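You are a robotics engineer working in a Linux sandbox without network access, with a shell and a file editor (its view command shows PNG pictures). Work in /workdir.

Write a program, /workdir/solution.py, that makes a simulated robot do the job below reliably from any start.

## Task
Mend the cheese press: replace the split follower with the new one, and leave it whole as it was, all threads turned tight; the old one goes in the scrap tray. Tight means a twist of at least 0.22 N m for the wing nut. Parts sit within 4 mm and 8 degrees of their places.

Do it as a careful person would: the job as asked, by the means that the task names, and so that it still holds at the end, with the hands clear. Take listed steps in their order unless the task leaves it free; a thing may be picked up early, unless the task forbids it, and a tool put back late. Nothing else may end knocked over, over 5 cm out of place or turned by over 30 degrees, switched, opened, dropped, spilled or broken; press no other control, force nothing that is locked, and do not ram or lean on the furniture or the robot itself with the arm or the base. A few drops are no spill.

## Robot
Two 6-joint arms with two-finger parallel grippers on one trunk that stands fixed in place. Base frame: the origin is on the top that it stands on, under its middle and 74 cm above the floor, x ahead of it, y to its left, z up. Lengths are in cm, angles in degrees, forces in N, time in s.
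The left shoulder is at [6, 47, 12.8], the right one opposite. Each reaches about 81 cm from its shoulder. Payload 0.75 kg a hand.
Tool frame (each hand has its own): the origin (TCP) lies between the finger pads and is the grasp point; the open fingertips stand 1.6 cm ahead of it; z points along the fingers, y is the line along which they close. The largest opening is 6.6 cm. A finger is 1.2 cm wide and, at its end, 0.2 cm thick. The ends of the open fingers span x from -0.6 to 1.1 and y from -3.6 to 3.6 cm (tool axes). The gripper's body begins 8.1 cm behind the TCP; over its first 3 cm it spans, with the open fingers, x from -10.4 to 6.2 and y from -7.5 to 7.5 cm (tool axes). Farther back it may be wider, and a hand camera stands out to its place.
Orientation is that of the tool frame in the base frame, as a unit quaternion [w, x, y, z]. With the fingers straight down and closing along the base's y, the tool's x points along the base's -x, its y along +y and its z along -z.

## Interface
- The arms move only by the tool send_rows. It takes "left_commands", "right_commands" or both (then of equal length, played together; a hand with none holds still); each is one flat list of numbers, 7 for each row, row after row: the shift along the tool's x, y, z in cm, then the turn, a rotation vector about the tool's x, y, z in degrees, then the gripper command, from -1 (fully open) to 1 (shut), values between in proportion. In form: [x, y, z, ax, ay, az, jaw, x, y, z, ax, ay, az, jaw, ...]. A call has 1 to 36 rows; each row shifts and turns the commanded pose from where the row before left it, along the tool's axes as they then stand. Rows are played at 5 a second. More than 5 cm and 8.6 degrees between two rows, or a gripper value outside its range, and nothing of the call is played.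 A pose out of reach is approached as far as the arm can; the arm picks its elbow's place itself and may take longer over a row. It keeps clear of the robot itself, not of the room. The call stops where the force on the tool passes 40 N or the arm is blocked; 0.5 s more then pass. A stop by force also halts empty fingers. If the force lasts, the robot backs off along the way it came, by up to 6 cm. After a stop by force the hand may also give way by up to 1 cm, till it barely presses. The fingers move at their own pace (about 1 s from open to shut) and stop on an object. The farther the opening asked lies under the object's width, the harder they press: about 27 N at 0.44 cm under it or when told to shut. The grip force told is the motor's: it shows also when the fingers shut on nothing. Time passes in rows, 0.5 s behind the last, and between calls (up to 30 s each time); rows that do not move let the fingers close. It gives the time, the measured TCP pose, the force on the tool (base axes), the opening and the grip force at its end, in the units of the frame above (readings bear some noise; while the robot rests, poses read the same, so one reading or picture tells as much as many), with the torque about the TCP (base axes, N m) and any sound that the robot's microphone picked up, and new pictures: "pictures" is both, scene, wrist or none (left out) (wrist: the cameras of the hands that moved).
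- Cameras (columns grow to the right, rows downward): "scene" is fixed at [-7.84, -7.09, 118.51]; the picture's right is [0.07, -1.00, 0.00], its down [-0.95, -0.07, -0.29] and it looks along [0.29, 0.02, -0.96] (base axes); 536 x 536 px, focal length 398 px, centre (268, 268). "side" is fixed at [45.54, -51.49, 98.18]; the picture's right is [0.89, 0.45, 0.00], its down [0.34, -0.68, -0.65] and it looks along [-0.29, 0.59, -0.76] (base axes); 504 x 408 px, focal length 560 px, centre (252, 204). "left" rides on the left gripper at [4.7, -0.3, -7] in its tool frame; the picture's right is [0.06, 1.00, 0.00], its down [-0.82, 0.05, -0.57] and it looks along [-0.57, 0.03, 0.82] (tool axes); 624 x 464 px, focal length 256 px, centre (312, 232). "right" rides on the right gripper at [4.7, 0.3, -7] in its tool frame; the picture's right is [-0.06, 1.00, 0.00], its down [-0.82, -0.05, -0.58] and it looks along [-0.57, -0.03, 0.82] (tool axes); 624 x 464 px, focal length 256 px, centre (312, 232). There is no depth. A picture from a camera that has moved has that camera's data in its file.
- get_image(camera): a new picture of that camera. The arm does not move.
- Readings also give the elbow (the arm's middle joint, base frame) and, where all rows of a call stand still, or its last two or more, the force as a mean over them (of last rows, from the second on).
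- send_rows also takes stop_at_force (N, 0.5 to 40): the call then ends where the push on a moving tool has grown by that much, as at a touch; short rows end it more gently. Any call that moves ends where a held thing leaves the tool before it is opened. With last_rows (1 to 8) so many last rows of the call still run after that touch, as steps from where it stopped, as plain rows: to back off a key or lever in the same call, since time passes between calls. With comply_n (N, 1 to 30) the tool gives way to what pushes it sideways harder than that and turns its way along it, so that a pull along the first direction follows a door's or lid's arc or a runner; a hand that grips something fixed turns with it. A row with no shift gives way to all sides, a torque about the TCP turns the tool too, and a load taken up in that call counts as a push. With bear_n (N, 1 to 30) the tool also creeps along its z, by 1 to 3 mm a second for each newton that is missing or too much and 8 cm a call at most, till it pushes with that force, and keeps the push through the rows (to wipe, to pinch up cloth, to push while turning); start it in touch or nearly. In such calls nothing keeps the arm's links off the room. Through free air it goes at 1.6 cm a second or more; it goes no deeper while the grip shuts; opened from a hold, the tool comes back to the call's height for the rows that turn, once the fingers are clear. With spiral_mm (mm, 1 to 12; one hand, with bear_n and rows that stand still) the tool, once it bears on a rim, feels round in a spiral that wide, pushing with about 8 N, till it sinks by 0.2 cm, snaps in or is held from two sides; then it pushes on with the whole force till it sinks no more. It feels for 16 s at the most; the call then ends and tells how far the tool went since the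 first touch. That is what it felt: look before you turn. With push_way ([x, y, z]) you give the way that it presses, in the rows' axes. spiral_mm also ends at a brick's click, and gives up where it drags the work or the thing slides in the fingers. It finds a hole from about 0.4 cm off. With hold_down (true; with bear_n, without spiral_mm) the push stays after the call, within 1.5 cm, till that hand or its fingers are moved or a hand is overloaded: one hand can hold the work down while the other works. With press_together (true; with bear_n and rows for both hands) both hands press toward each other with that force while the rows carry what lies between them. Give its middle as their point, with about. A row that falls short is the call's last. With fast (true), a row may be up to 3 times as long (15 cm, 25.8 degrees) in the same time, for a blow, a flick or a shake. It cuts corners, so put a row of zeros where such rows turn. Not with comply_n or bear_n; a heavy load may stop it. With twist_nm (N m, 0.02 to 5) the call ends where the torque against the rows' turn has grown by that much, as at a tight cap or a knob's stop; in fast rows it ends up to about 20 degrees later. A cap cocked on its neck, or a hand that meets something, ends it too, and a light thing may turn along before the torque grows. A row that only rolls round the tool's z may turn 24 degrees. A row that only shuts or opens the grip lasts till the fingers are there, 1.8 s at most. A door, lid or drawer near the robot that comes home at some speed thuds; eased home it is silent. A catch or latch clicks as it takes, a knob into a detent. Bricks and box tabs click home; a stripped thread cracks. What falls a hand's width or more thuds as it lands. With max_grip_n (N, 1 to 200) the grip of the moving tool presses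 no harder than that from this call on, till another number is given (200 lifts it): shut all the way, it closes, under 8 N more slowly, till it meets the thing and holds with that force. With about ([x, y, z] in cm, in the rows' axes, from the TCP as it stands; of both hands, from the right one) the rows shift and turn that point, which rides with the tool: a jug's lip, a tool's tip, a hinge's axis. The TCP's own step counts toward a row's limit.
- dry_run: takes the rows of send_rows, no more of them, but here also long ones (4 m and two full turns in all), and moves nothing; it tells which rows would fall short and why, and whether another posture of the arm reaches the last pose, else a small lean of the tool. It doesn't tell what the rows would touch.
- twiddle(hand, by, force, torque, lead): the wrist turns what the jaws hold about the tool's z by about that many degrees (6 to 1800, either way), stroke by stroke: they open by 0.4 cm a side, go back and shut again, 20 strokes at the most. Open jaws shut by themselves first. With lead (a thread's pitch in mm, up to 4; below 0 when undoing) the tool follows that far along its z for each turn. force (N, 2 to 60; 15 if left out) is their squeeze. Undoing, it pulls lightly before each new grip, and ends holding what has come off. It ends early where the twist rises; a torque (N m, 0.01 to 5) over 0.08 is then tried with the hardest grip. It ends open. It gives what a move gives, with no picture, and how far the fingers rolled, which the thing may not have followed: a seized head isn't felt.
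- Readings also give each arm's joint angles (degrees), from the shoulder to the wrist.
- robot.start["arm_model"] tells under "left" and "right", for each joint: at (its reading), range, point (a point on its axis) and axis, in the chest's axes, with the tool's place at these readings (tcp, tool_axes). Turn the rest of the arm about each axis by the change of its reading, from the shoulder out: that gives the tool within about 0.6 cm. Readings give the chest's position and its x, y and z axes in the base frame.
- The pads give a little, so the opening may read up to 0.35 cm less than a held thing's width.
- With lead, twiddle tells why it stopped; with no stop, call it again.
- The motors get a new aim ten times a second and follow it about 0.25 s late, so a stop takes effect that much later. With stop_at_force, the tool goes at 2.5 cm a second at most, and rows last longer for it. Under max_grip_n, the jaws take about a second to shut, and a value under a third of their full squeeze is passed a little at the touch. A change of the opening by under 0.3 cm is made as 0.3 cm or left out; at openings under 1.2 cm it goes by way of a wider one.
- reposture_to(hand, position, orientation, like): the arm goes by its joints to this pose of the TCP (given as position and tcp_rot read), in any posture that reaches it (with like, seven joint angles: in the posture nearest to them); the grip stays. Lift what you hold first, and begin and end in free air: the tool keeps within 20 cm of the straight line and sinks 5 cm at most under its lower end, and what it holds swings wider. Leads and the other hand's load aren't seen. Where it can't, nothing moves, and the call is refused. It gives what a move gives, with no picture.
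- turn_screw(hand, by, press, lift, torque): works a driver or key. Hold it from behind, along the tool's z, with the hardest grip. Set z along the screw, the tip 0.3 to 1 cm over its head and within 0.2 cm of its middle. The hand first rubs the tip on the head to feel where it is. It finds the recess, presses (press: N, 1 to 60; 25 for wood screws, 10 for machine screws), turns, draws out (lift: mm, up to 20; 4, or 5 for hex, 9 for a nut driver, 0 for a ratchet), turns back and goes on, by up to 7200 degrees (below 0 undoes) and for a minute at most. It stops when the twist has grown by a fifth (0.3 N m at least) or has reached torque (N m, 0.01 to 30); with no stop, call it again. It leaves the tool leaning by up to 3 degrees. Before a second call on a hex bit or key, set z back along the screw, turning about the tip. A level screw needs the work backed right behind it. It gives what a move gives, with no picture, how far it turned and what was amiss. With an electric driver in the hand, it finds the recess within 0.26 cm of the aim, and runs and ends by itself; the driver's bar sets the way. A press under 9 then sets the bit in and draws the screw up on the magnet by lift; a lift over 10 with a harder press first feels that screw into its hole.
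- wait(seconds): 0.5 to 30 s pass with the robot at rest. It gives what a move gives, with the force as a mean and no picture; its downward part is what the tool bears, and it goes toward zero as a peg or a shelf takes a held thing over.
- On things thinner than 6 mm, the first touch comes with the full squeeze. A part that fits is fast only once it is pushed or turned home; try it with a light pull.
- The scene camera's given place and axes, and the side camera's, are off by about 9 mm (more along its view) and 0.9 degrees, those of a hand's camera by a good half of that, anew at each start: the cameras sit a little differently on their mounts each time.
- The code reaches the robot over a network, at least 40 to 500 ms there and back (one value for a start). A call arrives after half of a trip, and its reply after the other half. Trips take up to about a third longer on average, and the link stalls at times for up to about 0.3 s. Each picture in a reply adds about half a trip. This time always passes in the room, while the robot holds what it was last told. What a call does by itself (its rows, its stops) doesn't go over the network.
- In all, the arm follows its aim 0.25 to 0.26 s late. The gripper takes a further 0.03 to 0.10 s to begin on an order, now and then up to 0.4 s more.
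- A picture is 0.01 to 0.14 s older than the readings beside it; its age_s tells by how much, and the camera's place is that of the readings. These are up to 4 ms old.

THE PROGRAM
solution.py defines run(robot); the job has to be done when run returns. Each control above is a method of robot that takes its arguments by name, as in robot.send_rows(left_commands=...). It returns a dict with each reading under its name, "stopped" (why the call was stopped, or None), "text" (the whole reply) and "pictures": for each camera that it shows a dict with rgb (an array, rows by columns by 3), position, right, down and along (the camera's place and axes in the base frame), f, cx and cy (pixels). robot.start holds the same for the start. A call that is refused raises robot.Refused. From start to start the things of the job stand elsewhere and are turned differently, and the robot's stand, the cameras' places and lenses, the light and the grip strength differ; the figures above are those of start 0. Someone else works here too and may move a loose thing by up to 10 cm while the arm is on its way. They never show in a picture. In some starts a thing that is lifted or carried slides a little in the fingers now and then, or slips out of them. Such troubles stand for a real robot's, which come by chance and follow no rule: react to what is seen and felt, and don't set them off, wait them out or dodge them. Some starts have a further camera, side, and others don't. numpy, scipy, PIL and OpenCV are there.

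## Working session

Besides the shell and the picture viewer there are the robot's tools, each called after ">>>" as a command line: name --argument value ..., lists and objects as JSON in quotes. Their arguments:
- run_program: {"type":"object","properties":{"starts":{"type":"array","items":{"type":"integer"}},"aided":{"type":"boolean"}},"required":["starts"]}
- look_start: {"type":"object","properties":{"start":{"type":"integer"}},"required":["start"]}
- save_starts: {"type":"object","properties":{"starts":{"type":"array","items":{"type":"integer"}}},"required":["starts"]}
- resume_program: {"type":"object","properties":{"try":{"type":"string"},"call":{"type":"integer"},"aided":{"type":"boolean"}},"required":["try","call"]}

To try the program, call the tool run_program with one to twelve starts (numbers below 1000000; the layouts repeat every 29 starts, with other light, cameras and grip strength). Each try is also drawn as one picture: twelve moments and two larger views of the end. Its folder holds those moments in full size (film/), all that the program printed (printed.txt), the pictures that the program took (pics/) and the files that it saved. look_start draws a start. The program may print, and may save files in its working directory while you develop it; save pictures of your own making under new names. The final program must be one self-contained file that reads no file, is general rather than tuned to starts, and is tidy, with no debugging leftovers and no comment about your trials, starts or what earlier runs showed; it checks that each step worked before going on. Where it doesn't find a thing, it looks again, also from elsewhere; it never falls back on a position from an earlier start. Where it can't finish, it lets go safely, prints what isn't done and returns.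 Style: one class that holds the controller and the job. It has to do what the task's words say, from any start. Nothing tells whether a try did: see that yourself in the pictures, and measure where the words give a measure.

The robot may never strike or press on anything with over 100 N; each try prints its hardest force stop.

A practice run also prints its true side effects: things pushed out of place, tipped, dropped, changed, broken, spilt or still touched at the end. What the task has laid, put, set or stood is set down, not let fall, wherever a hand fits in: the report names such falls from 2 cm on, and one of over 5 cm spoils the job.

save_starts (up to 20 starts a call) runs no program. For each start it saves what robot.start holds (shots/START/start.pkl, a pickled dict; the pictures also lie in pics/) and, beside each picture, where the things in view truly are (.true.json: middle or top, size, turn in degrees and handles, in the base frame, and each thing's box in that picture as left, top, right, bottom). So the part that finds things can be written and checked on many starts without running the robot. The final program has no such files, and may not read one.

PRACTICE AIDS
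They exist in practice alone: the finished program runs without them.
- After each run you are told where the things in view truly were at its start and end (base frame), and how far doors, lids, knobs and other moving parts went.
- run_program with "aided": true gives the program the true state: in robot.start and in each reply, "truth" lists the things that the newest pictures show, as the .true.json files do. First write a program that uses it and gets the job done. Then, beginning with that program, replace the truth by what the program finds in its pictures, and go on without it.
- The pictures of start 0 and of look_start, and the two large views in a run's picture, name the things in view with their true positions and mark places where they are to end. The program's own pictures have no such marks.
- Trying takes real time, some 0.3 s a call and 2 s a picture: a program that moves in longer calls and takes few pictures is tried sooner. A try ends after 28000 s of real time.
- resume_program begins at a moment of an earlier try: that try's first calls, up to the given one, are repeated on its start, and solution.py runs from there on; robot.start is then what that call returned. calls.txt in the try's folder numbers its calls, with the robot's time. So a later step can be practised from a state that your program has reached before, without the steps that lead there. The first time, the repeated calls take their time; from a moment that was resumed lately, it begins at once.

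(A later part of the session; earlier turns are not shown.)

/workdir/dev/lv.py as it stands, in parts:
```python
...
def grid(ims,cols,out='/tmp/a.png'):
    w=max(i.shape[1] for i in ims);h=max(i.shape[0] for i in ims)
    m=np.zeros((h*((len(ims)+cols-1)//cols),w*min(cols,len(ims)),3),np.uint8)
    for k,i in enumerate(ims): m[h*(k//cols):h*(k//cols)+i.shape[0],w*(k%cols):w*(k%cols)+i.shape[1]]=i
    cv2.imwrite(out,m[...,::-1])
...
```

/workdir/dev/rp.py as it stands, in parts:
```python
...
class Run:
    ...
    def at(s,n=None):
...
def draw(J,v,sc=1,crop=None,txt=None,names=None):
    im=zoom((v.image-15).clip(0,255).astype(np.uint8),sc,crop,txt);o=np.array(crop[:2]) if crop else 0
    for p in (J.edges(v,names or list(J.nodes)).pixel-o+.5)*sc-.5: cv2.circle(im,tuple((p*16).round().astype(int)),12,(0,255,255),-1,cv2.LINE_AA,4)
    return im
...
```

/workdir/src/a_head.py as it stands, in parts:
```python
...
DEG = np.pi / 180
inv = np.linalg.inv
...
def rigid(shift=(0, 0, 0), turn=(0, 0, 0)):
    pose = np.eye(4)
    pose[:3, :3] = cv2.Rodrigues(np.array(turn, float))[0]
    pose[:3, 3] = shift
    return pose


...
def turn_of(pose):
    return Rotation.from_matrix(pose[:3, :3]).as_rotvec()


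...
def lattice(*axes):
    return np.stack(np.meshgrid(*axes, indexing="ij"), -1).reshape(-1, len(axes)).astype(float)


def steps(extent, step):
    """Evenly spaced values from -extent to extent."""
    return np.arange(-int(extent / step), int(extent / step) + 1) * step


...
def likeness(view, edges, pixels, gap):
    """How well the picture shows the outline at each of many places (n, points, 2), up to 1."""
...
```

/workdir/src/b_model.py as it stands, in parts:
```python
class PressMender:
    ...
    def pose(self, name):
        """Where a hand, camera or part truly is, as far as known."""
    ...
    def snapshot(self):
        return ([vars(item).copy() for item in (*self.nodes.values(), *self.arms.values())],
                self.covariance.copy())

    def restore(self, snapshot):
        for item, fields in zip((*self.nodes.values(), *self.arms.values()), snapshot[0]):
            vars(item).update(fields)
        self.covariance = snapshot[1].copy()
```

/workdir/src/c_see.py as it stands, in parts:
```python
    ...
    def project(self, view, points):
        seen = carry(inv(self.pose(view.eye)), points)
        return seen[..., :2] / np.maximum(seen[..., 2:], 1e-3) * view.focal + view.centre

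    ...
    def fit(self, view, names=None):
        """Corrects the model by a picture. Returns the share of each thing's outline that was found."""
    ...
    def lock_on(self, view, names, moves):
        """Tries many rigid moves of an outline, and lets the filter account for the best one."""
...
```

```bash
cd /workdir/dev; cat harness.py; cat rp.py; cat tl.py
```

```text
# ======================= dev harness
import pickle, time, traceback, inspect
np.set_printoptions(precision=2, suppress=True, linewidth=220)
class Rec:
    def __init__(s, robot):
        s.r = robot; s.start = robot.start; s.Refused = robot.Refused; s.calls = []; s.truth = robot.start.get('truth'); s.clock = 0; s.snaps = []; s.after = {}; s.J = None
    def __getattr__(s, name):
        def call(**kw):
            assert len(s.calls) < 1500, 'call limit'
            if s.calls and s.calls[-1][0] == 'get_image': s.after[len(s.calls)] = s.J.snapshot()
            o = getattr(s.r, name)(**kw)
            slim = {k: v for k, v in o.items() if k != 'pictures'}
            slim['pictures'] = {c: {k: v for k, v in p.items() if k != 'rgb'} for c, p in (o.get('pictures') or {}).items()}
            s.calls.append((name, kw, slim, where()))
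            if o.get('truth'): s.truth = o['truth']
            s.clock = o.get('clock', s.clock)
            if name == 'send_rows':
                h = 'left' if 'left_commands' in kw else 'right'
                snd = [l for l in o['text'].split('\n') if 'sound' in l or 'heard' in l]
                print(len(s.calls), 't%.0f' % s.clock, where(), h[0], len(kw[h + '_commands']) // 7, np.array(o[h + '_position']), 'F', np.array(o[h + '_wrist_force']), 'Tz', o[h + '_ft_torque'][2], 'w', o[h + '_gripper_width'], ('STOP ' + o['stopped'][:110]) if o['stopped'] else '', *snd)
            return o
        return call
def where():
    f = inspect.currentframe(); out = []
    while f:
        n = f.f_code.co_name
        if n == 'mend': break
        if n not in ('where', 'call', 'send', 'follow', 'wrapped', 'picture', '<genexpr>', '<lambda>', 'insist', 'sight', 'recognise', 'remove_nut', 'run_down', 'match'): out.append(n)
        f = f.f_back
    return '/'.join(out[::-1][-4:])
TRUE = {'base': ('press base', 9.25), 'new follower': ('new follower', 1.55), 'split follower': ('split follower', 1.55), 'block': ('pusher block', 2.5), 'bar': ('press bar', 0.9), 'first nut': ('wing nut', 1.22), 'second nut': ('wing nut', 1.22), 'mould': ('cheese mould', 4), 'tray': ('scrap', .4)}
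def versus(J, truth, names):
    out = ''
    for n in names:
        if n in TRUE and truth:
            c = carry(J.pose(n), (0, 0, TRUE[n][1])); ts = [t for t in truth if t['name'] == TRUE[n][0]]
            if ts:
                t = min(ts, key=lambda t: norm(t.get('centre', t.get('top')) - c))
                out += ' | %s %s' % (n, c - t.get('centre', t.get('top')))
                if n in ('base', 'bar') + NUTS: out += ' y%.1f' % wrap(yaw_of(J.pose(n)) - t['yaw'], 180)
                if t.get('tilt') or tilt_of(J.pose(n)) > 1: out += ' tilt %.1f/%s' % (tilt_of(J.pose(n)), t.get('tilt'))
    return out
PROBE = False
def probe(J, R):
    for nut, way in ((NUTS[1], -1), (NUTS[0], 1)):
        hand, end = J.straddle(nut, way); J.grip(hand, 0); out = []
        def yaw():
            T = R.truth; return min([t for t in T if t['name'] == 'wing nut'], key=lambda t: norm(t['centre'] - J.position(nut)))['yaw'] - [t for t in T if t['name'] == 'press base'][0]['yaw']
        y0 = yaw(); b0 = [t for t in R.truth if t['name'] == 'press base'][0]['yaw']
        for _ in range(22):
            J.roll(hand, way * 2.5); d = wrap(yaw() - y0); db = wrap([t for t in R.truth if t['name'] == 'press base'][0]['yaw'] - b0); out.append('%.2f/%.0f/%.0f' % (J.arms[hand].twist, d, db))
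            if abs(d) > 6 or abs(J.arms[hand].twist) > 0.6 or abs(db) > 3: break
        print('PROBE', way, *out); J.grip(hand, FULL_OPENING); J.rise(hand, 4)
def run(robot):
    R = Rec(robot); J = R.J = PressMender(R); t0 = time.time()
    pic, fit, settle = J.picture, J.fit, J.settle
    def picture(camera):
        v = pic(camera); R.snaps.append((len(R.calls), camera, where(), J.snapshot(), J.table, J.clutter, dict(J.spots))); return v
    def wrapped(view, names=None):
        o = fit(view, names)
        if 'search' not in where(): print('  FIT', len(R.calls), where(), {k[:6]: round(float(v), 2) for k, v in sorted(o.items())}, versus(J, R.truth, sorted(o)))
        return o
    J.picture, J.fit = picture, wrapped
    def wrapped(hand, goal, *a, **k):
        o = settle(hand, goal, *a, **k); print('  SETTLED', (J.pose(hand) - goal)[:3, 3], turn_of(inv(goal) @ J.pose(hand)) / DEG); return o
    J.settle = wrapped
    search = J.search
    def wrapped(view, name, *a):
        o = search(view, name, *a); b = J.snapshot(); J.restore(o.model); print('  SEARCH', len(R.calls), where(), name, '%.2f' % o[0], versus(J, R.truth, [name, 'base'])); J.restore(b); return o
    J.search = wrapped
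    for E in (Setback, Unfinished):
        E.__init__ = lambda s, *a: print('!!!!', type(s).__name__, len(R.calls), *a)
    try:
        J.mend()
        print('MENDED at call', len(R.calls), J.turns)
        if PROBE and max(J.turns.values()) < 1 and J.nodes['new follower'].parent == 'base': probe(J, R)
    except Exception: print('!!!! CRASH', traceback.format_exc())
    finally:
        R.snaps.append((len(R.calls), None, 'end', J.snapshot(), J.table, J.clutter, dict(J.spots)))
        st = dict(robot.start); st['pictures'] = {c: {k: v for k, v in p.items() if k != 'rgb'} for c, p in st['pictures'].items()}
        pickle.dump((st, R.calls, R.snaps, R.after), open('log.pkl', 'wb'))
        print('END clock', R.clock, 'real %.0f' % (time.time() - t0), 'cpu %.0f' % time.process_time(), 'pictures', len(R.snaps)); print(' ' * 3000)
_take = PressMender.take
def take(J, name, plan):
    print('TAKE', len(J.robot.calls), name, tuple(plan.hold)[:3], plan.hold.tilts[0], 'to', plan.parent, plan.local[:3, 3], 'tilt %.0f' % tilt_of(J.pose(name))); _take(J, name, plan)
take.__code__ = take.__code__.replace(co_name='wrapped'); PressMender.take = take
"""Offline access to logged runs."""
import glob,pickle,sys,time,json
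from lv import grid,zoom
exec(''.join(open(f).read() for f in sorted(glob.glob('/workdir/src/[a-z]_*.py'))))
exec(open('/workdir/dev/harness.py').read())
class Run:
    def __init__(s,name):
        s.dir=sorted(glob.glob('/workdir/runs/'+name))[0];s.name=s.dir.split('/')[-1]
        s.start,s.calls,s.snaps,s.after=(*pickle.load(open(s.dir+'/log.pkl','rb')),{})[:4]
    def rgb(s,n,c):
        fs=sorted(glob.glob(f'{s.dir}/pics/*_{c}.png'),key=lambda f:int(f.split('/')[-1].split('_')[0]))
        return cv2.imread(fs[sum(c in x[2]['pictures'] for x in s.calls[:n])])[...,::-1].copy()
    def view(s,n):
        (c,p),=s.calls[n-1][2]['pictures'].items();return make_view(c,dict(p,rgb=s.rgb(n,c)))
    def truth(s,n): return s.calls[n-1][2].get('truth')
    def at(s,n=None):
        sn=s.snaps[-1] if n is None else [x for x in s.snaps if x[0]==n][0]
        J=PressMender(SimpleNamespace(start=s.start));J.restore(sn[3]);J.table,J.clutter,J.spots=sn[4:7];J.spots=dict(J.spots)
        pad=(MAP_SHAPE[1]-J.table.shape[1])//2;J.table,J.clutter=(np.pad(m,((0,0),(pad,pad))) for m in (J.table,J.clutter))
        if J.clutter.dtype==bool: J.clutter=J.clutter*27.
        if sn[1] in HANDS: J.hand=sn[1]
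        for k in SOLIDS:
            if J.nodes[k].solids: J.nodes[k].solids=SOLIDS[k]
        return J,(s.view(sn[0]) if sn[1] else None)
def runs(pat): return (Run(d.split('/')[-1]) for d in sorted(glob.glob('/workdir/runs/'+pat),key=lambda d:(d.split('/')[-1][:3],int(d.split('start')[-1]))) if glob.glob(d+'/log.pkl'))
def draw(J,v,sc=1,crop=None,txt=None,names=None):
    im=zoom((v.image-15).clip(0,255).astype(np.uint8),sc,crop,txt);o=np.array(crop[:2]) if crop else 0
    for p in (J.edges(v,names or list(J.nodes)).pixel-o+.5)*sc-.5: cv2.circle(im,tuple((p*16).round().astype(int)),12,(0,255,255),-1,cv2.LINE_AA,4)
    return im
def rechart(R):
    n=[s[0] for s in R.snaps if s[1]=='scene'][1];J,v=R.at(n)
    def views():
        for k in (n,n+1,n+2):
            v=R.view(k)
            for h in HANDS: J.nodes[h].solids=finger_solids(J.arms[h].opening) if v.eye.startswith(h) else []
            yield v
    J.chart(views());return J
def layouts():
    L={}
    for d in sorted(glob.glob('/workdir/runs/0[1-9]*')):
        if glob.glob(d+'/log.pkl') and d.split('/')[-1]>'012': L[int(d.split('start')[-1])%29]=d.split('/')[-1]
    return L
from rp import *
# tl.py run from to thing
R=Run(sys.argv[1]);a,b=int(sys.argv[2]),int(sys.argv[3])
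import re
for i,(name,kw,o,wh) in enumerate(R.calls[a-1:b],a):
    if name!='send_rows': continue
    h='left' if 'left_commands' in kw else 'right';p=np.array(o[h+'_position']);T=o.get('truth') or []
    rows=np.array(kw[h+'_commands']).reshape(-1,7)
    s=' | '.join('%s %s %.0f t%s'%(t['name'].split()[-1][:3],t['centre'],t['yaw'],t['tilt']) for t in T if any(n in t['name'] for n in sys.argv[4:]) and 'centre' in t)
    snd=[l for l in o['text'].split('\n') if 'sound' in l or 'heard' in l]
    print(re.sub(' +',' ',' '.join(map(str,(i,'/'.join(w[:5] for w in wh.split('/')[-2:]),h[0],'%.0f'%rows[:,5].sum(),p.round(1),'F',np.round(o[h+'_wrist_force']).astype(int),'T',o[h+'_ft_torque'][2],'w',o[h+'_gripper_width'],'|',s,(o['stopped'] or '')[:90],*snd)))).replace('[ ','[').replace(',',''))
```

```bash
cd /workdir/dev; export OMP_NUM_THREADS=1; python3 tl.py 033_start1006 255 290 'split follower' 2>&1 | cut -c1-230 | head -60
```

```text
255 take/grip l 0 [16.2 20. 12. ] F [-1 4 0] T -0.01 w 2.07 | fol [15.7 20.3 10.6] 108 t0 
257 rise/move l -0 [16.2 20. 15.6] F [1 -1 -3] T -0.01 w 2.07 | fol [15.6 20.2 14.2] 108 t1 
259 reach/trave l 3 [23.6 -1. 6.4] F [2 -6 1] T -0.02 w 2.07 | fol [23.1 -0.8 4.9] 105 t1 
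261 lower/move l -0 [23.6 -0.9 5.7] F [-3 7 -1] T 0.02 w 2.07 | fol [23.1 -0.7 4.2] 105 t0 
262 lower/move l 0 [23.6 -1. 4.3] F [5 -11 0] T -0.01 w 2.07 | fol [23.1 -0.7 2.9] 105 t1 
263 lower/move l 0 [23.6 -0.9 3.8] F [-1 1 -1] T -0.04 w 2.07 | fol [23.1 -0.7 2.4] 105 t0 
264 lower/move l 0 [23.6 -0.8 3. ] F [2 -8 1] T -0.04 w 2.07 | fol [23.1 -0.6 1.6] 105 t0 
266 put/grip l 0 [23.6 -0.8 3. ] F [-2 5 -2] T 0.02 w 4.99 | fol [23.1 -0.6 1.6] 105 t0 
267 rise/move l 0 [23.6 -0.7 6.1] F [0 1 -2] T 0.0 w 4.99 | fol [23.1 -0.6 1.6] 105 t0 
269 take/grip r 0 [30.6 -48.2 30.1] F [-1 0 -2] T -0.07 w 4.99 | fol [23.1 -0.6 1.6] 105 t0 
270 rest/trave l -45 [29.5 47.5 31.3] F [0 -1 -1] T 0.04 w 4.99 | fol [23.1 -0.6 1.6] 105 t0 
271 reach/trave r -61 [24.4 -0.9 7.3] F [1 3 -1] T -0.01 w 4.99 | fol [23.1 -0.6 1.6] 105 t0 
273 take/move r -1 [23.6 0.4 3.5] F [-1 -1 -1] T 0.0 w 4.99 | fol [23.1 -0.6 1.6] 105 t0 
275 settl/move r -0 [23.7 0.5 2.4] F [2 4 11] T -0.12 w 5.01 | fol [23.1 -0.6 1.6] 105 t0 
276 settl/move r -0 [23.7 0.5 2.4] F [-2 -6 14] T -0.16 w 5.01 | fol [23.1 -0.6 1.6] 105 t0 
277 back_/grip r 0 [23. 0.8 2.4] F [-3 -2 13] T -0.14 w 6.58 | fol [23.2 -0.6 1.6] 105 t0 
278 rise/move r 0 [23.6 0.5 5. ] F [4 12 0] T -0.03 w 6.6 | fol [23.2 -0.6 1.6] 105 t0 
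279 take/grip r 0 [23.6 0.4 5.1] F [0 -2 -2] T 0.04 w 4.99 | fol [23.2 -0.6 1.6] 105 t0 
280 reach/trave r 91 [23.8 -0.3 8.4] F [-3 -10 -3] T 0.02 w 4.99 | fol [23.2 -0.6 1.6] 105 t0 
282 take/move r -0 [23.9 -0.5 3.6] F [2 2 0] T 0.03 w 4.99 | fol [23.2 -0.6 1.6] 105 t0 
284 settl/move r -0 [24. -0.4 2.4] F [-1 0 12] T -0.1 w 5.08 | fol [23.2 -0.5 1.6] 105 t0 
285 settl/move r 0 [24.1 -0.4 2.4] F [0 2 18] T -0.01 w 5.11 | fol [23.2 -0.5 1.6] 105 t0 
286 back_/grip r 0 [24.3 0. 2.5] F [1 2 12] T -0.1 w 6.53 | fol [23.2 -0.5 1.6] 105 t0 
287 rise/move r 0 [24.3 -0.3 5. ] F [-3 -6 -2] T 0.0 w 6.6 | fol [23.2 -0.5 1.6] 105 t0 
288 take/grip r 0 [24.4 -0.3 5.1] F [-2 -5 -3] T 0.07 w 4.99 | fol [23.2 -0.5 1.6] 105 t0 
289 reach/trave r -180 [23.6 0. 8.3] F [-5 -16 -2] T 0.0 w 4.99 | fol [23.2 -0.5 1.6] 105 t0 
290 reach/trave r 0 [23.6 0. 8.3] F [0 0 -1] T 0.02 w 4.99 | fol [23.2 -0.5 1.6] 105 t0 
```

```bash
cd /workdir/runs/033_start1006; grep -n -E "^(2[5-9][0-9]|3[0-2][0-9]) t|FIT (2[5-9][0-9]|3[0-2][0-9]) |SETTLED|TAKE|!!!!" printed.txt | sed -n '/FIT 260/,/FIT 294/p' | cut -c1-330
```

```text
327:  FIT 260 bring/put {'base': 0.15, 'left': 0.87, 'new fo': 0.6, 'split ': 0.91, 'tray': 0.66}  | base [-0.06 -0.11 -0.05] y-0.7 | new follower [-0.15 -0.36 -0.05] | split follower [-0.11 -0.34 -0.07] tilt 0.2/1 | tray [-0.57 -0.85 -0.  ]
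328:261 t596 bring/put/lower/move l 5 [23.64 -0.92  5.67] F [-3.2  7.3 -1.4] Tz 0.02 w 2.07 
329:262 t598 bring/put/lower/move l 5 [23.64 -1.01  4.34] F [  4.8 -10.8   0.4] Tz -0.01 w 2.07 
330:263 t600 bring/put/lower/move l 4 [23.61 -0.93  3.83] F [-0.7  1.4 -0.7] Tz -0.04 w 2.07 
331:264 t602 bring/put/lower/move l 5 [23.64 -0.84  3.03] F [ 2.3 -8.   1.1] Tz -0.04 w 2.07 
332:  FIT 265 bring/put {'base': 0.0, 'left': 0.87, 'new fo': 0.54, 'split ': 0.96}  | base [-0.04 -0.17 -0.05] y-0.8 | new follower [-0.12 -0.4  -0.05] | split follower [-0.05 -0.31 -0.12]
333:266 t606 bring/put/grip l 2 [23.64 -0.79  3.04] F [-2.   5.  -1.5] Tz 0.02 w 4.99 
334:267 t608 bring/put/rise/move l 5 [23.58 -0.68  6.07] F [ 0.2  0.6 -1.8] Tz 0.0 w 4.99 
335:  FIT 268 bring/put {'base': 0.19, 'left': 1.0, 'new fo': 0.68, 'split ': 0.86, 'tray': 0.51}  | base [-0.08 -0.01 -0.05] y-0.7 | new follower [-0.16 -0.51 -0.05] | split follower [-0.01 -0.27 -0.07] | tray [-0.62 -0.88 -0.  ]
336:TAKE 268 split follower ('right', 135, 0) (0, 0) to tray [-0.   0.   0.4] tilt 0
337:269 t614 bring/take/grip r 2 [ 30.56 -48.23  30.13] F [-0.8  0.2 -2.2] Tz -0.07 w 4.99 
338:270 t622 take/reach/rest/travel l 28 [29.51 47.53 31.34] F [-0.1 -1.2 -0.6] Tz 0.04 w 4.99 
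339:271 t628 bring/take/reach/travel r 27 [24.39 -0.93  7.28] F [ 1.1  3.2 -1.2] Tz -0.01 w 4.99 
340:  FIT 272 bring/take {'base': 0.13, 'mould': 0.04, 'right': 0.44, 'second': 0.2, 'split ': 0.14}  | base [ 0.02  0.05 -0.05] y-0.5 | mould [0.05 0.04 0.02] | second nut [0.24 0.04 0.01] y-0.7 | split follower [ 0.19 -0.16 -0.07]
341:  FIT 272 bring/take/refit {'base': 0.28, 'mould': 0.04, 'right': 0.44, 'second': 0.05, 'split ': 0.1}  | base [-0.26 -0.3  -0.05] y-0.9 | mould [-0.23 -0.3   0.02] | second nut [0.07 0.08 0.02] y-1.2 | split follower [-0.31 -0.23 -0.07]
343:273 t633 bring/take/move r 4 [23.62  0.35  3.46] F [-0.6 -1.4 -1.2] Tz 0.0 w 4.99 
344:  FIT 274 bring/take {'base': 0.11, 'first ': 0.19, 'mould': 0.0, 'right': 0.46, 'second': 0.14, 'split ': 0.85}  | base [-0.15 -0.3  -0.05] y-1.2 | first nut [-0.08 -0.11  0.02] y-1.5 | mould [-0.11 -0.31  0.02] | second nut [ 0.17 -0.03  0.02] y-1.2 | split follower [-1.08  1.39 -0.06]
345:275 t635 bring/take/settle/move r 4 [23.7   0.47  2.41] F [ 2.1  4.3 11.3] Tz -0.12 w 5.01 
346:276 t637 bring/take/settle/move r 3 [23.7   0.46  2.41] F [-1.9 -6.2 14.3] Tz -0.16 w 5.01 
347:!!!! Setback 276 the right hand met something
349:277 t639 back_off/grip r 2 [23.02  0.8   2.44] F [-3.2 -2.  13.3] Tz -0.14 w 6.58 
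350:278 t641 back_off/rise/move r 7 [23.59  0.48  5.04] F [ 4.5 11.9 -0.1] Tz -0.03 w 6.6 
351:TAKE 278 split follower ('right', 45, 0) (0, 0) to tray [0.  0.  0.4] tilt 0
352:279 t647 bring/take/grip r 2 [23.57  0.44  5.08] F [-0.3 -1.6 -1.9] Tz 0.04 w 4.99 
353:280 t653 bring/take/reach/travel r 24 [23.81 -0.29  8.36] F [-2.7 -9.8 -2.7] Tz 0.02 w 4.99 
354:  FIT 281 bring/take {'base': 0.05, 'new fo': 0.02, 'right': 0.42, 'split ': 0.83, 'tray': 0.16}  | base [ 0.01 -0.44 -0.05] y-0.6 | new follower [-0.56 -0.16 -0.05] | split follower [-0.74  1.03 -0.05] | tray [-1.27 -0.85 -0.  ]
355:282 t656 bring/take/move r 4 [23.9  -0.51  3.63] F [2.1 2.1 0. ] Tz 0.03 w 4.99 
356:  FIT 283 bring/take {'base': 0.0, 'new fo': 0.07, 'right': 0.44, 'split ': 0.93}  | base [ 0.   -0.41 -0.05] y-0.5 | new follower [-0.56 -0.12 -0.05] | split follower [-0.6   1.05 -0.05]
357:284 t658 bring/take/settle/move r 4 [24.03 -0.45  2.4 ] F [-1.   0.4 12.3] Tz -0.1 w 5.08 
358:285 t660 bring/take/settle/move r 3 [24.07 -0.41  2.44] F [ 0.1  2.  18.2] Tz -0.01 w 5.11 
359:!!!! Setback 285 the right hand met something
361:286 t662 back_off/grip r 2 [24.34  0.01  2.51] F [ 0.8  2.4 12.1] Tz -0.1 w 6.53 
362:287 t664 back_off/rise/move r 7 [24.3  -0.32  5.  ] F [-2.6 -5.5 -2.3] Tz 0.0 w 6.6 
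363:TAKE 287 split follower ('right', 225, 0) (0, 0) to tray [0.  0.  0.4] tilt 0
364:288 t670 bring/take/grip r 2 [24.38 -0.29  5.12] F [-1.6 -5.2 -2.6] Tz 0.07 w 4.99 
365:289 t679 bring/take/reach/travel r 36 [23.61  0.02  8.27] F [ -5.1 -16.3  -1.9] Tz 0.0 w 4.99 
366:290 t680 bring/take/reach/travel r 1 [23.6   0.02  8.28] F [-0.2  0.1 -0.8] Tz 0.02 w 4.99 
367:  FIT 291 bring/take {'bar': 0.62, 'base': 0.26, 'block': 0.42, 'mould': 0.23, 'new fo': 0.05, 'pan': 0.43, 'right': 0.33, 'split ': 0.85, 'tray': 0.27}  | bar [ 0.01  0.06 -0.  ] y-0.4 | base [-0.2  -0.45 -0.05] y-0.8 | block [-0.03  0.31 -0.  ] | mould [-0.11 -0.4   0.02] | new follower [-0.46 -0.08 -0.05] | split follower
368:292 t683 bring/take/move r 4 [22.9  -0.04  3.4 ] F [1.3 3.7 0.1] Tz -0.01 w 4.99 
369:  FIT 293 bring/take {'bar': 0.53, 'base': 0.12, 'block': 0.27, 'mould': 0.46, 'new fo': 0.04, 'pan': 0.28, 'right': 0.34, 'split ': 0.85}  | bar [ 0.03  0.14 -0.  ] y-0.4 | base [-0.26 -0.46 -0.05] y-1.0 | block [-0.04  0.31 -0.  ] | mould [-0.15 -0.41  0.02] | new follower [-0.47 -0.04 -0.05] | split follower [-0.98  0.79 
370:294 t686 bring/take/settle/move r 4 [22.9  -0.01  2.39] F [-0.3  2.   9.3] Tz -0.09 w 5.04 
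371:295 t687 bring/take/settle/move r 3 [22.85 -0.01  2.4 ] F [-1.8 -4.1 11.4] Tz -0.01 w 5.01 
372:296 t689 bring/take/settle/move r 3 [22.85 -0.02  2.4 ] F [-0.9 -3.1 15.7] Tz -0.04 w 4.97 
373:!!!! Setback 296 the right hand met something
375:297 t691 back_off/grip r 2 [22.95  0.07  2.4 ] F [ 0.1 -3.8 14.4] Tz -0.03 w 6.53 
376:298 t693 back_off/rise/move r 7 [22.74 -0.31  4.78] F [ 0.2  0.7 -2.7] Tz -0.01 w 6.58 
377:TAKE 298 split follower ('right', 15, 0) (0, 0) to tray [-0.  -0.   0.4] tilt 0
378:299 t700 bring/take/grip r 2 [22.75 -0.31  4.86] F [ 0.8  2.7 -1.2] Tz 0.0 w 4.99 
379:300 t708 bring/take/reach/travel r 36 [20.95 -8.1   8.55] F [ 3.2  9.8 -3.2] Tz -0.03 w 4.99 
380:301 t711 bring/take/reach/travel r 6 [23.67 -0.86  8.23] F [-2.2 -6.5 -2.2] Tz 0.03 w 4.99 
381:  FIT 302 bring/take {'new fo': 0.32, 'right': 0.42, 'split ': 0.65, 'tray': 0.07}  | new follower [-0.41 -0.03 -0.05] | split follower [-0.59  1.1  -0.06] | tray [-1.19 -0.82 -0.  ]
382:303 t713 bring/take/move r 4 [23.74 -1.04  3.69] F [ 3.4  6.9 -0.6] Tz 0.03 w 4.99 
383:  FIT 304 bring/take {'new fo': 0.31, 'right': 0.44, 'split ': 0.74, 'tray': 0.05}  | new follower [-0.42 -0.04 -0.05] | split follower [-0.5   1.05 -0.06] | tray [-1.19 -0.81 -0.  ]
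384:305 t716 bring/take/settle/move r 4 [23.78 -1.03  2.43] F [2.3 6.4 9. ] Tz -0.11 w 4.95 
385:306 t718 bring/take/settle/move r 3 [23.8  -0.99  2.42] F [ 2.1  5.9 14.2] Tz -0.1 w 4.95 
386:!!!! Setback 306 the right hand met something
388:307 t719 back_off/grip r 2 [24.03 -0.99  2.39] F [ 0.3  0.4 10.8] Tz 0.0 w 6.53 
389:308 t722 back_off/rise/move r 7 [23.77 -1.23  5.06] F [-0.1 -0.5 -1.9] Tz 0.03 w 6.55 
390:TAKE 308 split follower ('right', 90, 0) (0, 0) to tray [0.  0.  0.4] tilt 0
391:309 t729 bring/take/grip r 2 [23.79 -1.16  5.15] F [ 1.   1.9 -1.9] Tz -0.02 w 4.97 
392:310 t734 bring/take/reach/travel r 18 [24.04 -0.53  8.15] F [ 4.6 11.2  0.7] Tz -0.05 w 4.97 
393:  FIT 311 bring/take {'base': 0.07, 'new fo': 0.25, 'pan': 0.0, 'right': 0.42, 'split ': 0.91}  | base [-0.18 -0.37 -0.05] y-0.9 | new follower [-0.48  0.48 -0.05] | split follower [-0.37  1.14 -0.06]
394:312 t736 bring/take/move r 4 [23.42 -1.03  3.44] F [ 1.7  5.6 -0.1] Tz 0.0 w 4.97 
395:  FIT 313 bring/take {'base': 0.08, 'new fo': 0.26, 'right': 0.44, 'split ': 0.92}  | base [-0.16 -0.44 -0.05] y-0.9 | new follower [-0.42  0.54 -0.05] | split follower [-0.43  1.21 -0.06]
396:314 t739 bring/take/settle/move r 4 [23.36 -0.82  2.4 ] F [-0.4 -1.8  7. ] Tz -0.04 w 4.99 
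397:315 t741 bring/take/settle/move r 3 [23.4  -0.71  2.4 ] F [ -4.4 -12.8  10.4] Tz -0.12 w 5.01 
398:316 t742 bring/take/settle/move r 3 [23.43 -0.66  2.39] F [ -5.1 -14.4  15.9] Tz -0.17 w 5.04 
399:!!!! Setback 316 the right hand met something
401:317 t744 back_off/grip r 2 [23.18  0.    2.49] F [-0.8  2.6 14.3] Tz -0.13 w 6.55 
402:318 t746 back_off/rise/move r 7 [23.44 -0.37  4.92] F [ 0.2  0.2 -2. ] Tz 0.0 w 6.6 
403:TAKE 318 split follower ('right', 270, 0) (0, 0) to tray [-0.   0.   0.4] tilt 0
404:319 t753 bring/take/grip r 2 [23.44 -0.36  4.99] F [ 2.6  9.4 -0.7] Tz -0.04 w 4.99 
405:320 t761 bring/take/reach/travel r 33 [22.85 -1.17  8.37] F [1.3 5.6 0.7] Tz 0.0 w 4.99 
406:  FIT 321 bring/take {'base': 0.03, 'new fo': 0.39, 'pan': 0.0, 'right': 0.37, 'split ': 0.85, 'tray': 0.03}  | base [-0.04 -0.45 -0.05] y-0.2 | new follower [-0.59  0.61 -0.05] | split follower [-0.68  0.88 -0.06] | tray [-1.   -0.83 -0.  ]
407:322 t763 bring/take/move r 4 [22.27 -1.46  3.66] F [0.7 6.8 0.3] Tz -0.01 w 4.99 
408:  FIT 323 bring/take {'base': 0.11, 'block': 0.18, 'new fo': 0.8, 'right': 0.35, 'split ': 0.85, 'tray': 0.01}  | base [-0.01 -0.46 -0.05] y-0.2 | block [-0.02  0.29 -0.  ] | new follower [-0.68  0.63 -0.05] | split follower [-0.71  0.84 -0.06] | tray [-1.02 -0.84 -0.  ]
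409:324 t766 bring/take/settle/move r 4 [22.3  -1.42  2.41] F [-1.9 -2.5  9.2] Tz -0.07 w 4.97 
410:325 t768 bring/take/settle/move r 3 [22.31 -1.36  2.41] F [ -4.9 -14.1  14.6] Tz -0.06 w 4.99 
411:!!!! Setback 325 the right hand met something
413:!!!! Unfinished 325 the right hand met something
415:326 t769 let_go/back_off/grip r 2 [22.13 -0.95  2.45] F [-0.7 -1.4 13.7] Tz -0.02 w 6.58 
416:327 t772 let_go/back_off/rise/move r 7 [22.4  -1.33  5.  ] F [ 0.2  1.8 -1.3] Tz 0.01 w 6.6 
417:328 t780 let_go/rest/travel r 36 [ 30.52 -48.43  30.43] F [6.8 0.7 3.9] Tz 0.02 w 6.6 
418:329 t781 let_go/rest/travel r 1 [ 30.52 -48.43  30.43] F [-3.5 -0.4 -4.1] Tz 0.01 w 6.6 
```

```bash
cd /workdir/runs/033_start1006; grep -E "FIT" printed.txt | head -12 | cut -c1-420
```

```text
  FIT 3 survey/calibrate_camera {'left': 0.95} 
  FIT 5 survey/calibrate_camera {'right': 0.7} 
  FIT 8 survey/calibrate_arm {'bar': 0.88, 'base': 0.87, 'block': 0.88, 'first ': 0.72, 'left': 1.0, 'mould': 0.93, 'new fo': 0.91, 'pan': 0.54, 'second': 0.9, 'split ': 0.7, 'tray': 0.88}  | bar [0.08 0.07 0.  ] y0.7 | base [ 0.09  0.06 -0.05] y0.7 | block [0.1  0.06 0.  ] | first nut [0.19 0.09 0.02] y1.2 | mould [0.1  0.05 0.  ] | new follower [ 0.26  0.09 -0.05] | second nut [0.08 0.04 0.02] y0.4 | split follower
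  FIT 10 survey/calibrate_arm {'bar': 0.78, 'base': 0.86, 'block': 0.85, 'first ': 0.95, 'left': 1.0, 'mould': 0.91, 'new fo': 0.65, 'pan': 0.38, 'second': 0.79, 'split ': 0.7, 'tray': 0.15}  | bar [0.08 0.17 0.  ] y0.6 | base [ 0.08  0.16 -0.05] y0.7 | block [0.09 0.16 0.  ] | first nut [0.18 0.18 0.02] y1.1 | mould [0.1  0.15 0.  ] | new follower [ 0.25  0.18 -0.05] | second nut [0.08 0.14 0.02] y0.4 | split follow
  FIT 13 survey/calibrate_arm {'base': 0.0, 'new fo': 0.89, 'right': 0.72, 'tray': 0.61}  | base [ 0.14  0.26 -0.05] y0.7 | new follower [ 0.31  0.3  -0.05] | tray [ 0.24  0.14 -0.  ]
  FIT 15 survey/calibrate_arm {'bar': 0.62, 'base': 0.75, 'block': 0.6, 'first ': 0.52, 'mould': 0.77, 'new fo': 0.67, 'pan': 0.33, 'right': 0.68, 'second': 0.73, 'split ': 0.67, 'tray': 0.7}  | bar [-0.07  0.2   0.  ] y0.1 | base [-0.06  0.19 -0.05] y0.1 | block [-0.06  0.19 -0.  ] | first nut [-0.06  0.18  0.02] y0.5 | mould [-0.05  0.19  0.  ] | new follower [-0.26  0.18 -0.05] | second nut [0.03 0.2  0.02] y-0.1 
  FIT 21 turn_nut/straddle {'bar': 0.81, 'base': 0.84, 'first ': 0.98, 'left': 1.0, 'mould': 0.49, 'new fo': 0.91, 'pan': 0.81, 'split ': 0.25, 'tray': 0.38}  | bar [0.02 0.1  0.  ] y-0.0 | base [ 0.02  0.1  -0.05] y-0.0 | first nut [0.01 0.06 0.02] y0.2 | mould [0.03 0.09 0.  ] | new follower [-0.24  0.05 -0.05] | split follower [0.01 0.09 0.05] | tray [-0.35  0.09 -0.  ]
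  FIT 23 turn_nut/straddle {'bar': 0.74, 'base': 0.87, 'first ': 0.94, 'left': 1.0, 'mould': 0.57, 'new fo': 0.92, 'pan': 0.94, 'split ': 0.26, 'tray': 0.13}  | bar [-0.01  0.08  0.  ] y0.0 | base [-0.    0.07 -0.05] y0.1 | first nut [-0.01  0.04  0.02] y0.3 | mould [0.01 0.07 0.  ] | new follower [-0.2  -0.   -0.05] | split follower [-0.02  0.07  0.05] | tray [-0.34  0.08 -0.  ]
  FIT 27 turn_nut/straddle {'bar': 0.81, 'base': 0.9, 'first ': 0.89, 'left': 0.94, 'mould': 0.82, 'new fo': 0.93, 'pan': 0.86, 'split ': 0.26}  | bar [0.03 0.05 0.01] y-0.1 | base [ 0.03  0.05 -0.05] y-0.0 | first nut [0.01 0.01 0.02] y0.2 | mould [0.04 0.05 0.  ] | new follower [-0.19 -0.04 -0.05] | split follower [0.02 0.05 0.05]
  FIT 90 turn_nut {'bar': 0.82, 'base': 0.89, 'first ': 0.86, 'left': 1.0, 'mould': 0.57, 'new fo': 0.93, 'pan': 0.89, 'split ': 0.58, 'tray': 0.75}  | bar [ 0.06 -0.02  0.01] y-1.0 | base [ 0.06 -0.02 -0.05] y0.1 | first nut [-0.04 -0.03 -0.02] y-0.4 | mould [ 0.07 -0.02  0.  ] | new follower [-0.17 -0.1  -0.05] | split follower [ 0.04 -0.02  0.05] | tray [-0.37  0.   -0.  ]
  FIT 93 bring/take {'bar': 0.71, 'base': 0.83, 'block': 0.62, 'first ': 0.83, 'left': 0.96, 'mould': 0.83, 'new fo': 0.84, 'pan': 0.32, 'split ': 0.59, 'tray': 0.86}  | bar [0.07 0.01 0.01] y-1.0 | base [ 0.07  0.01 -0.05] y0.0 | block [0.08 0.01 0.  ] | first nut [-0.03 -0.01 -0.02] y-0.4 | mould [0.08 0.   0.  ] | new follower [-0.19 -0.1  -0.05] | split follower [0.06 0.   0.05] | tray [-0.38 -0.05 -0.  ]
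  FIT 95 bring/take {'bar': 0.64, 'base': 0.81, 'block': 0.59, 'first ': 0.8, 'left': 0.96, 'mould': 0.8, 'new fo': 0.89, 'pan': 0.41, 'split ': 0.74, 'tray': 0.86}  | bar [0.08 0.   0.01] y-1.1 | base [ 0.08  0.   -0.05] y-0.0 | block [ 0.08  0.   -0.  ] | first nut [-0.04 -0.02 -0.02] y-0.5 | mould [ 0.09 -0.    0.01] | new follower [-0.21 -0.13 -0.05] | split follower [0.07 0.01 0.05] | tray [-0.4  -0.12 -0.  ]
```

```bash
cd /workdir/dev; export OMP_NUM_THREADS=1; cat ov.py; python3 ov.py 2 033_start1006:5,15,274,283
```

```text
from rp import *
# ov.py cols run:call,call ...   overlay of the model as the run had it after that picture
ims=[]
for a in sys.argv[2:]:
    r,ns=a.split(':');R=Run(r)
    for n in map(int,ns.split(',')):
        J,v=R.at(n)
        if n in R.after: J.restore(R.after[n])
        else: J.recognise(v,[v.eye.split()[0]])
        ims.append(cv2.resize(draw(J,v,1,None,f'{r} {n}'),(468,348),interpolation=cv2.INTER_AREA))
grid(ims,int(sys.argv[1]))
```

View /tmp/a.png

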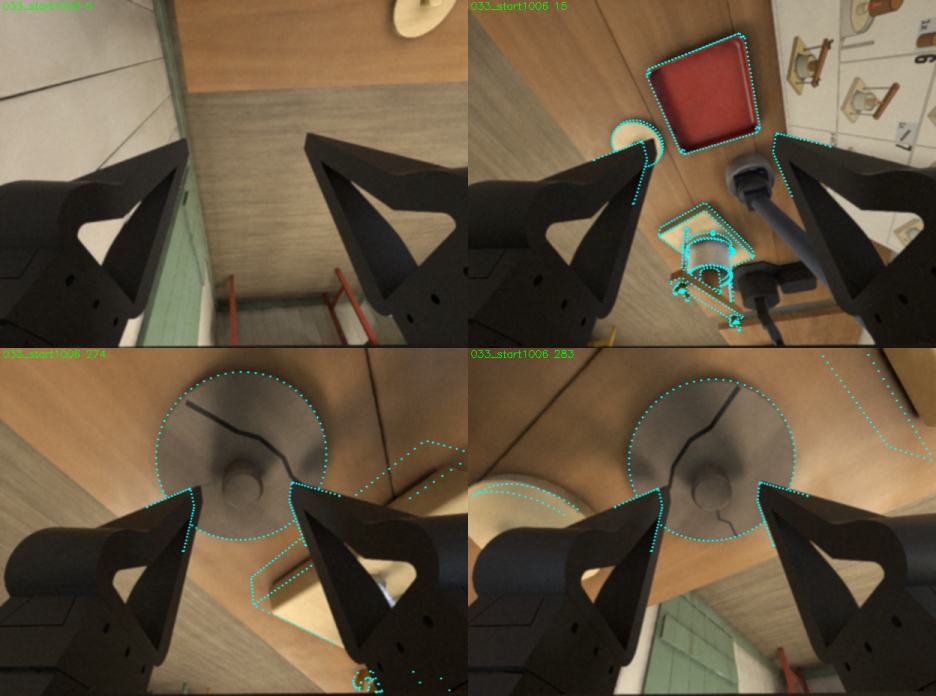

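```bash
cd /workdir/dev; export OMP_NUM_THREADS=1; cat > q.py <<'E'
from rp import *
R=Run('033_start1006')
for n,hand in ((3,'left'),(5,'right')):
    J,v=R.at(n);b=J.snapshot()
    m0=J.nodes[hand+' eye'].local
    edges=J.edges(v,[hand],spacing=10)
    sh=lattice(steps(2.4,.15),steps(2.4,.15),steps(3.5,.25))
    W=sh@J.pose(v.eye)[:3,:3].T
    sc=np.concatenate([likeness(v,edges,J.project(v,edges.point+w[:,None]),3) for w in np.array_split(W,4)])
    o=np.argsort(-sc)[:8];print(hand,len(edges.point),np.c_[sh[o],sc[o]])
    shifts = lattice(steps(1.8, 0.15), steps(1.8, 0.15), steps(1.8, 0.25)) @ J.pose(v.eye)[:3, :3].T
    J.lock_on(v,[hand],[rigid(s) for s in shifts]);g=inv(m0)@J.nodes[hand+' eye'].local;print('lock',g[:3,3],turn_of(g)/DEG)
    print(dict(J.fit(v,[hand])));g=inv(m0)@J.nodes[hand+' eye'].local;print('fit',g[:3,3],turn_of(g)/DEG, v.focal)
E
python3 q.py; grep -h "survey/calibrate_camera {" ../runs/0[23]*/printed.txt | sed 's/.*: //; s/}.*//' | sort -n | uniq -c
```

```text
left 31 [[ 0.15  0.3   1.    0.49]
 [ 0.15  0.3   1.25  0.4 ]
 [ 0.15  0.15  1.25  0.39]
 [ 0.15  0.45  0.75  0.38]
 [ 0.15  0.3   0.75  0.36]
 [ 0.15  1.95 -0.75  0.34]
 [ 0.15  0.45  1.    0.34]
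 [ 0.15  2.1  -1.    0.33]]
lock [-0.13 -0.31 -0.73] [ 0.02 -0.01 -0.  ]
{'left': np.float64(0.953044607650509)}
fit [-0.16 -0.25 -1.12] [ 0.02 -0.    0.21] 255.8
right 32 [[ 0.6   0.15  0.75  0.35]
 [ 0.6   0.    1.    0.33]
 [ 0.75 -0.15  1.5   0.33]
 [ 0.75  0.    1.25  0.33]
 [ 0.9  -0.15  1.75  0.31]
 [ 0.75 -0.15  1.75  0.3 ]
 [ 0.6   0.    1.25  0.3 ]
 [ 0.45  0.15  0.75  0.3 ]]
lock [-0.53 -0.17 -0.58] [ 0.01 -0.03  0.  ]
{'right': np.float64(0.6996377317770349)}
fit [-0.51 -0.1  -0.82] [-0.   -0.1   0.32] 255.8
      1 0.5
      1 0.63
      1 0.67
      1 0.69
      1 0.7
      1 0.73
      1 0.74
      2 0.75
      1 0.77
      1 0.78
      2 0.79
      4 0.82
      1 0.84
      3 0.85
      3 0.87
      2 0.88
      1 0.89
      6 0.9
      6 0.91
      7 0.92
      7 0.93
     15 0.94
     20 0.95
      8 0.96
     12 0.97
      8 0.98
      5 0.99
     18 1.0
```

```bash
cd /workdir/dev; export OMP_NUM_THREADS=1; cat > q.py <<'E'
from rp import *
R=Run('033_start1006')
hand='right'
J,v=R.at(5)
m0=J.nodes[hand+' eye'].local
shifts = lattice(steps(1.8, 0.15), steps(1.8, 0.15), steps(1.8, 0.25)) @ J.pose(v.eye)[:3, :3].T
ims=[draw(J,v,3,(190,150,470,290),'start',[hand])]
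J.lock_on(v,[hand],[rigid(s) for s in shifts]);J.fit(v,[hand])
ims.append(draw(J,v,3,(190,150,470,290),'fit',[hand]))
print(J.arms[hand].opening)
for n in sorted(R.after):
    if R.calls[n-1][1].get('camera')==hand:
        J.restore(R.after[n]);g=inv(m0)@J.nodes[hand+' eye'].local;print(n,g[:3,3],turn_of(g)/DEG,J.arms[hand].errors/DEG,J.arms[hand].opening)
grid(ims,1)
print(R.start['pictures']['right']['f'],R.start['pictures']['left']['f'])
for i in range(6): print(R.calls[i][0],R.calls[i][2].get('right_gripper_width'),R.calls[i][2].get('left_gripper_width'),{c:(p['f'],p['cx'],p['cy']) for c,p in R.calls[i][2]['pictures'].items()})
E
python3 q.py
```

```text
6.6
5 [-0.51 -0.1  -0.82] [-0.   -0.1   0.32] [0. 0. 0. 0. 0. 0.] 6.6
13 [-0.5  -0.1  -0.84] [-0.04 -0.13  0.39] [ 0.21 -0.92 -1.46  2.03  1.38 -0.79] 6.6
15 [-0.43 -0.09 -0.85] [-0.01 -0.53  0.32] [-0.1  -0.95 -1.66  3.18  1.83 -0.69] 6.6
19 [-0.43 -0.09 -0.85] [-0.01 -0.53  0.32] [-0.1  -0.95 -1.66  3.18  1.83 -0.69] 6.6
272 [-0.43 -0.09 -0.85] [ 0.02 -0.53  0.33] [ 0.56 -0.94 -1.91  3.4   2.19  0.69] 4.99
274 [-0.43 -0.09 -0.85] [ 0.03 -0.57  0.33] [ 0.43 -0.83 -2.05  3.47  2.32  0.67] 4.99
281 [-0.42 -0.09 -0.85] [ 0.02 -0.63  0.31] [ 0.19 -0.92 -1.94  3.64  2.36  0.02] 4.99
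283 [-0.42 -0.09 -0.85] [ 0.02 -0.63  0.31] [ 0.18 -0.92 -1.9   3.63  2.37 -0.02] 4.99
291 [-0.4  -0.06 -0.86] [ 0.18 -0.75  0.27] [ 0.21 -1.06 -1.6   3.28  1.83 -0.38] 4.99
293 [-0.4  -0.06 -0.86] [ 0.18 -0.76  0.28] [ 0.18 -1.06 -1.58  3.25  1.83 -0.43] 4.99
302 [-0.4  -0.05 -0.86] [ 0.28 -0.79  0.28] [ 0.19 -1.1  -1.55  3.56  1.61 -0.45] 4.99
304 [-0.4  -0.05 -0.86] [ 0.27 -0.78  0.28] [ 0.21 -1.09 -1.56  3.55  1.6  -0.44] 4.99
311 [-0.39 -0.05 -0.86] [ 0.28 -0.83  0.26] [ 0.16 -1.12 -1.5   3.2   1.54 -0.62] 4.97
313 [-0.39 -0.05 -0.86] [ 0.29 -0.83  0.27] [ 0.15 -1.1  -1.47  3.24  1.54 -0.61] 4.97
321 [-0.39 -0.04 -0.86] [ 0.32 -0.88  0.25] [ 0.11 -1.15 -1.48  3.28  1.23 -0.73] 4.99
323 [-0.39 -0.05 -0.86] [ 0.31 -0.87  0.25] [ 0.11 -1.14 -1.5   3.26  1.25 -0.74] 4.99
255.8 255.8
send_rows 6.6 6.6 {}
send_rows 6.6 6.6 {}
get_image None None {'left': (255.8, 312.0, 232.0)}
send_rows 6.6 6.6 {}
get_image None None {'right': (255.8, 312.0, 232.0)}
get_image None None {'scene': (551.7, 268.0, 268.0)}
```

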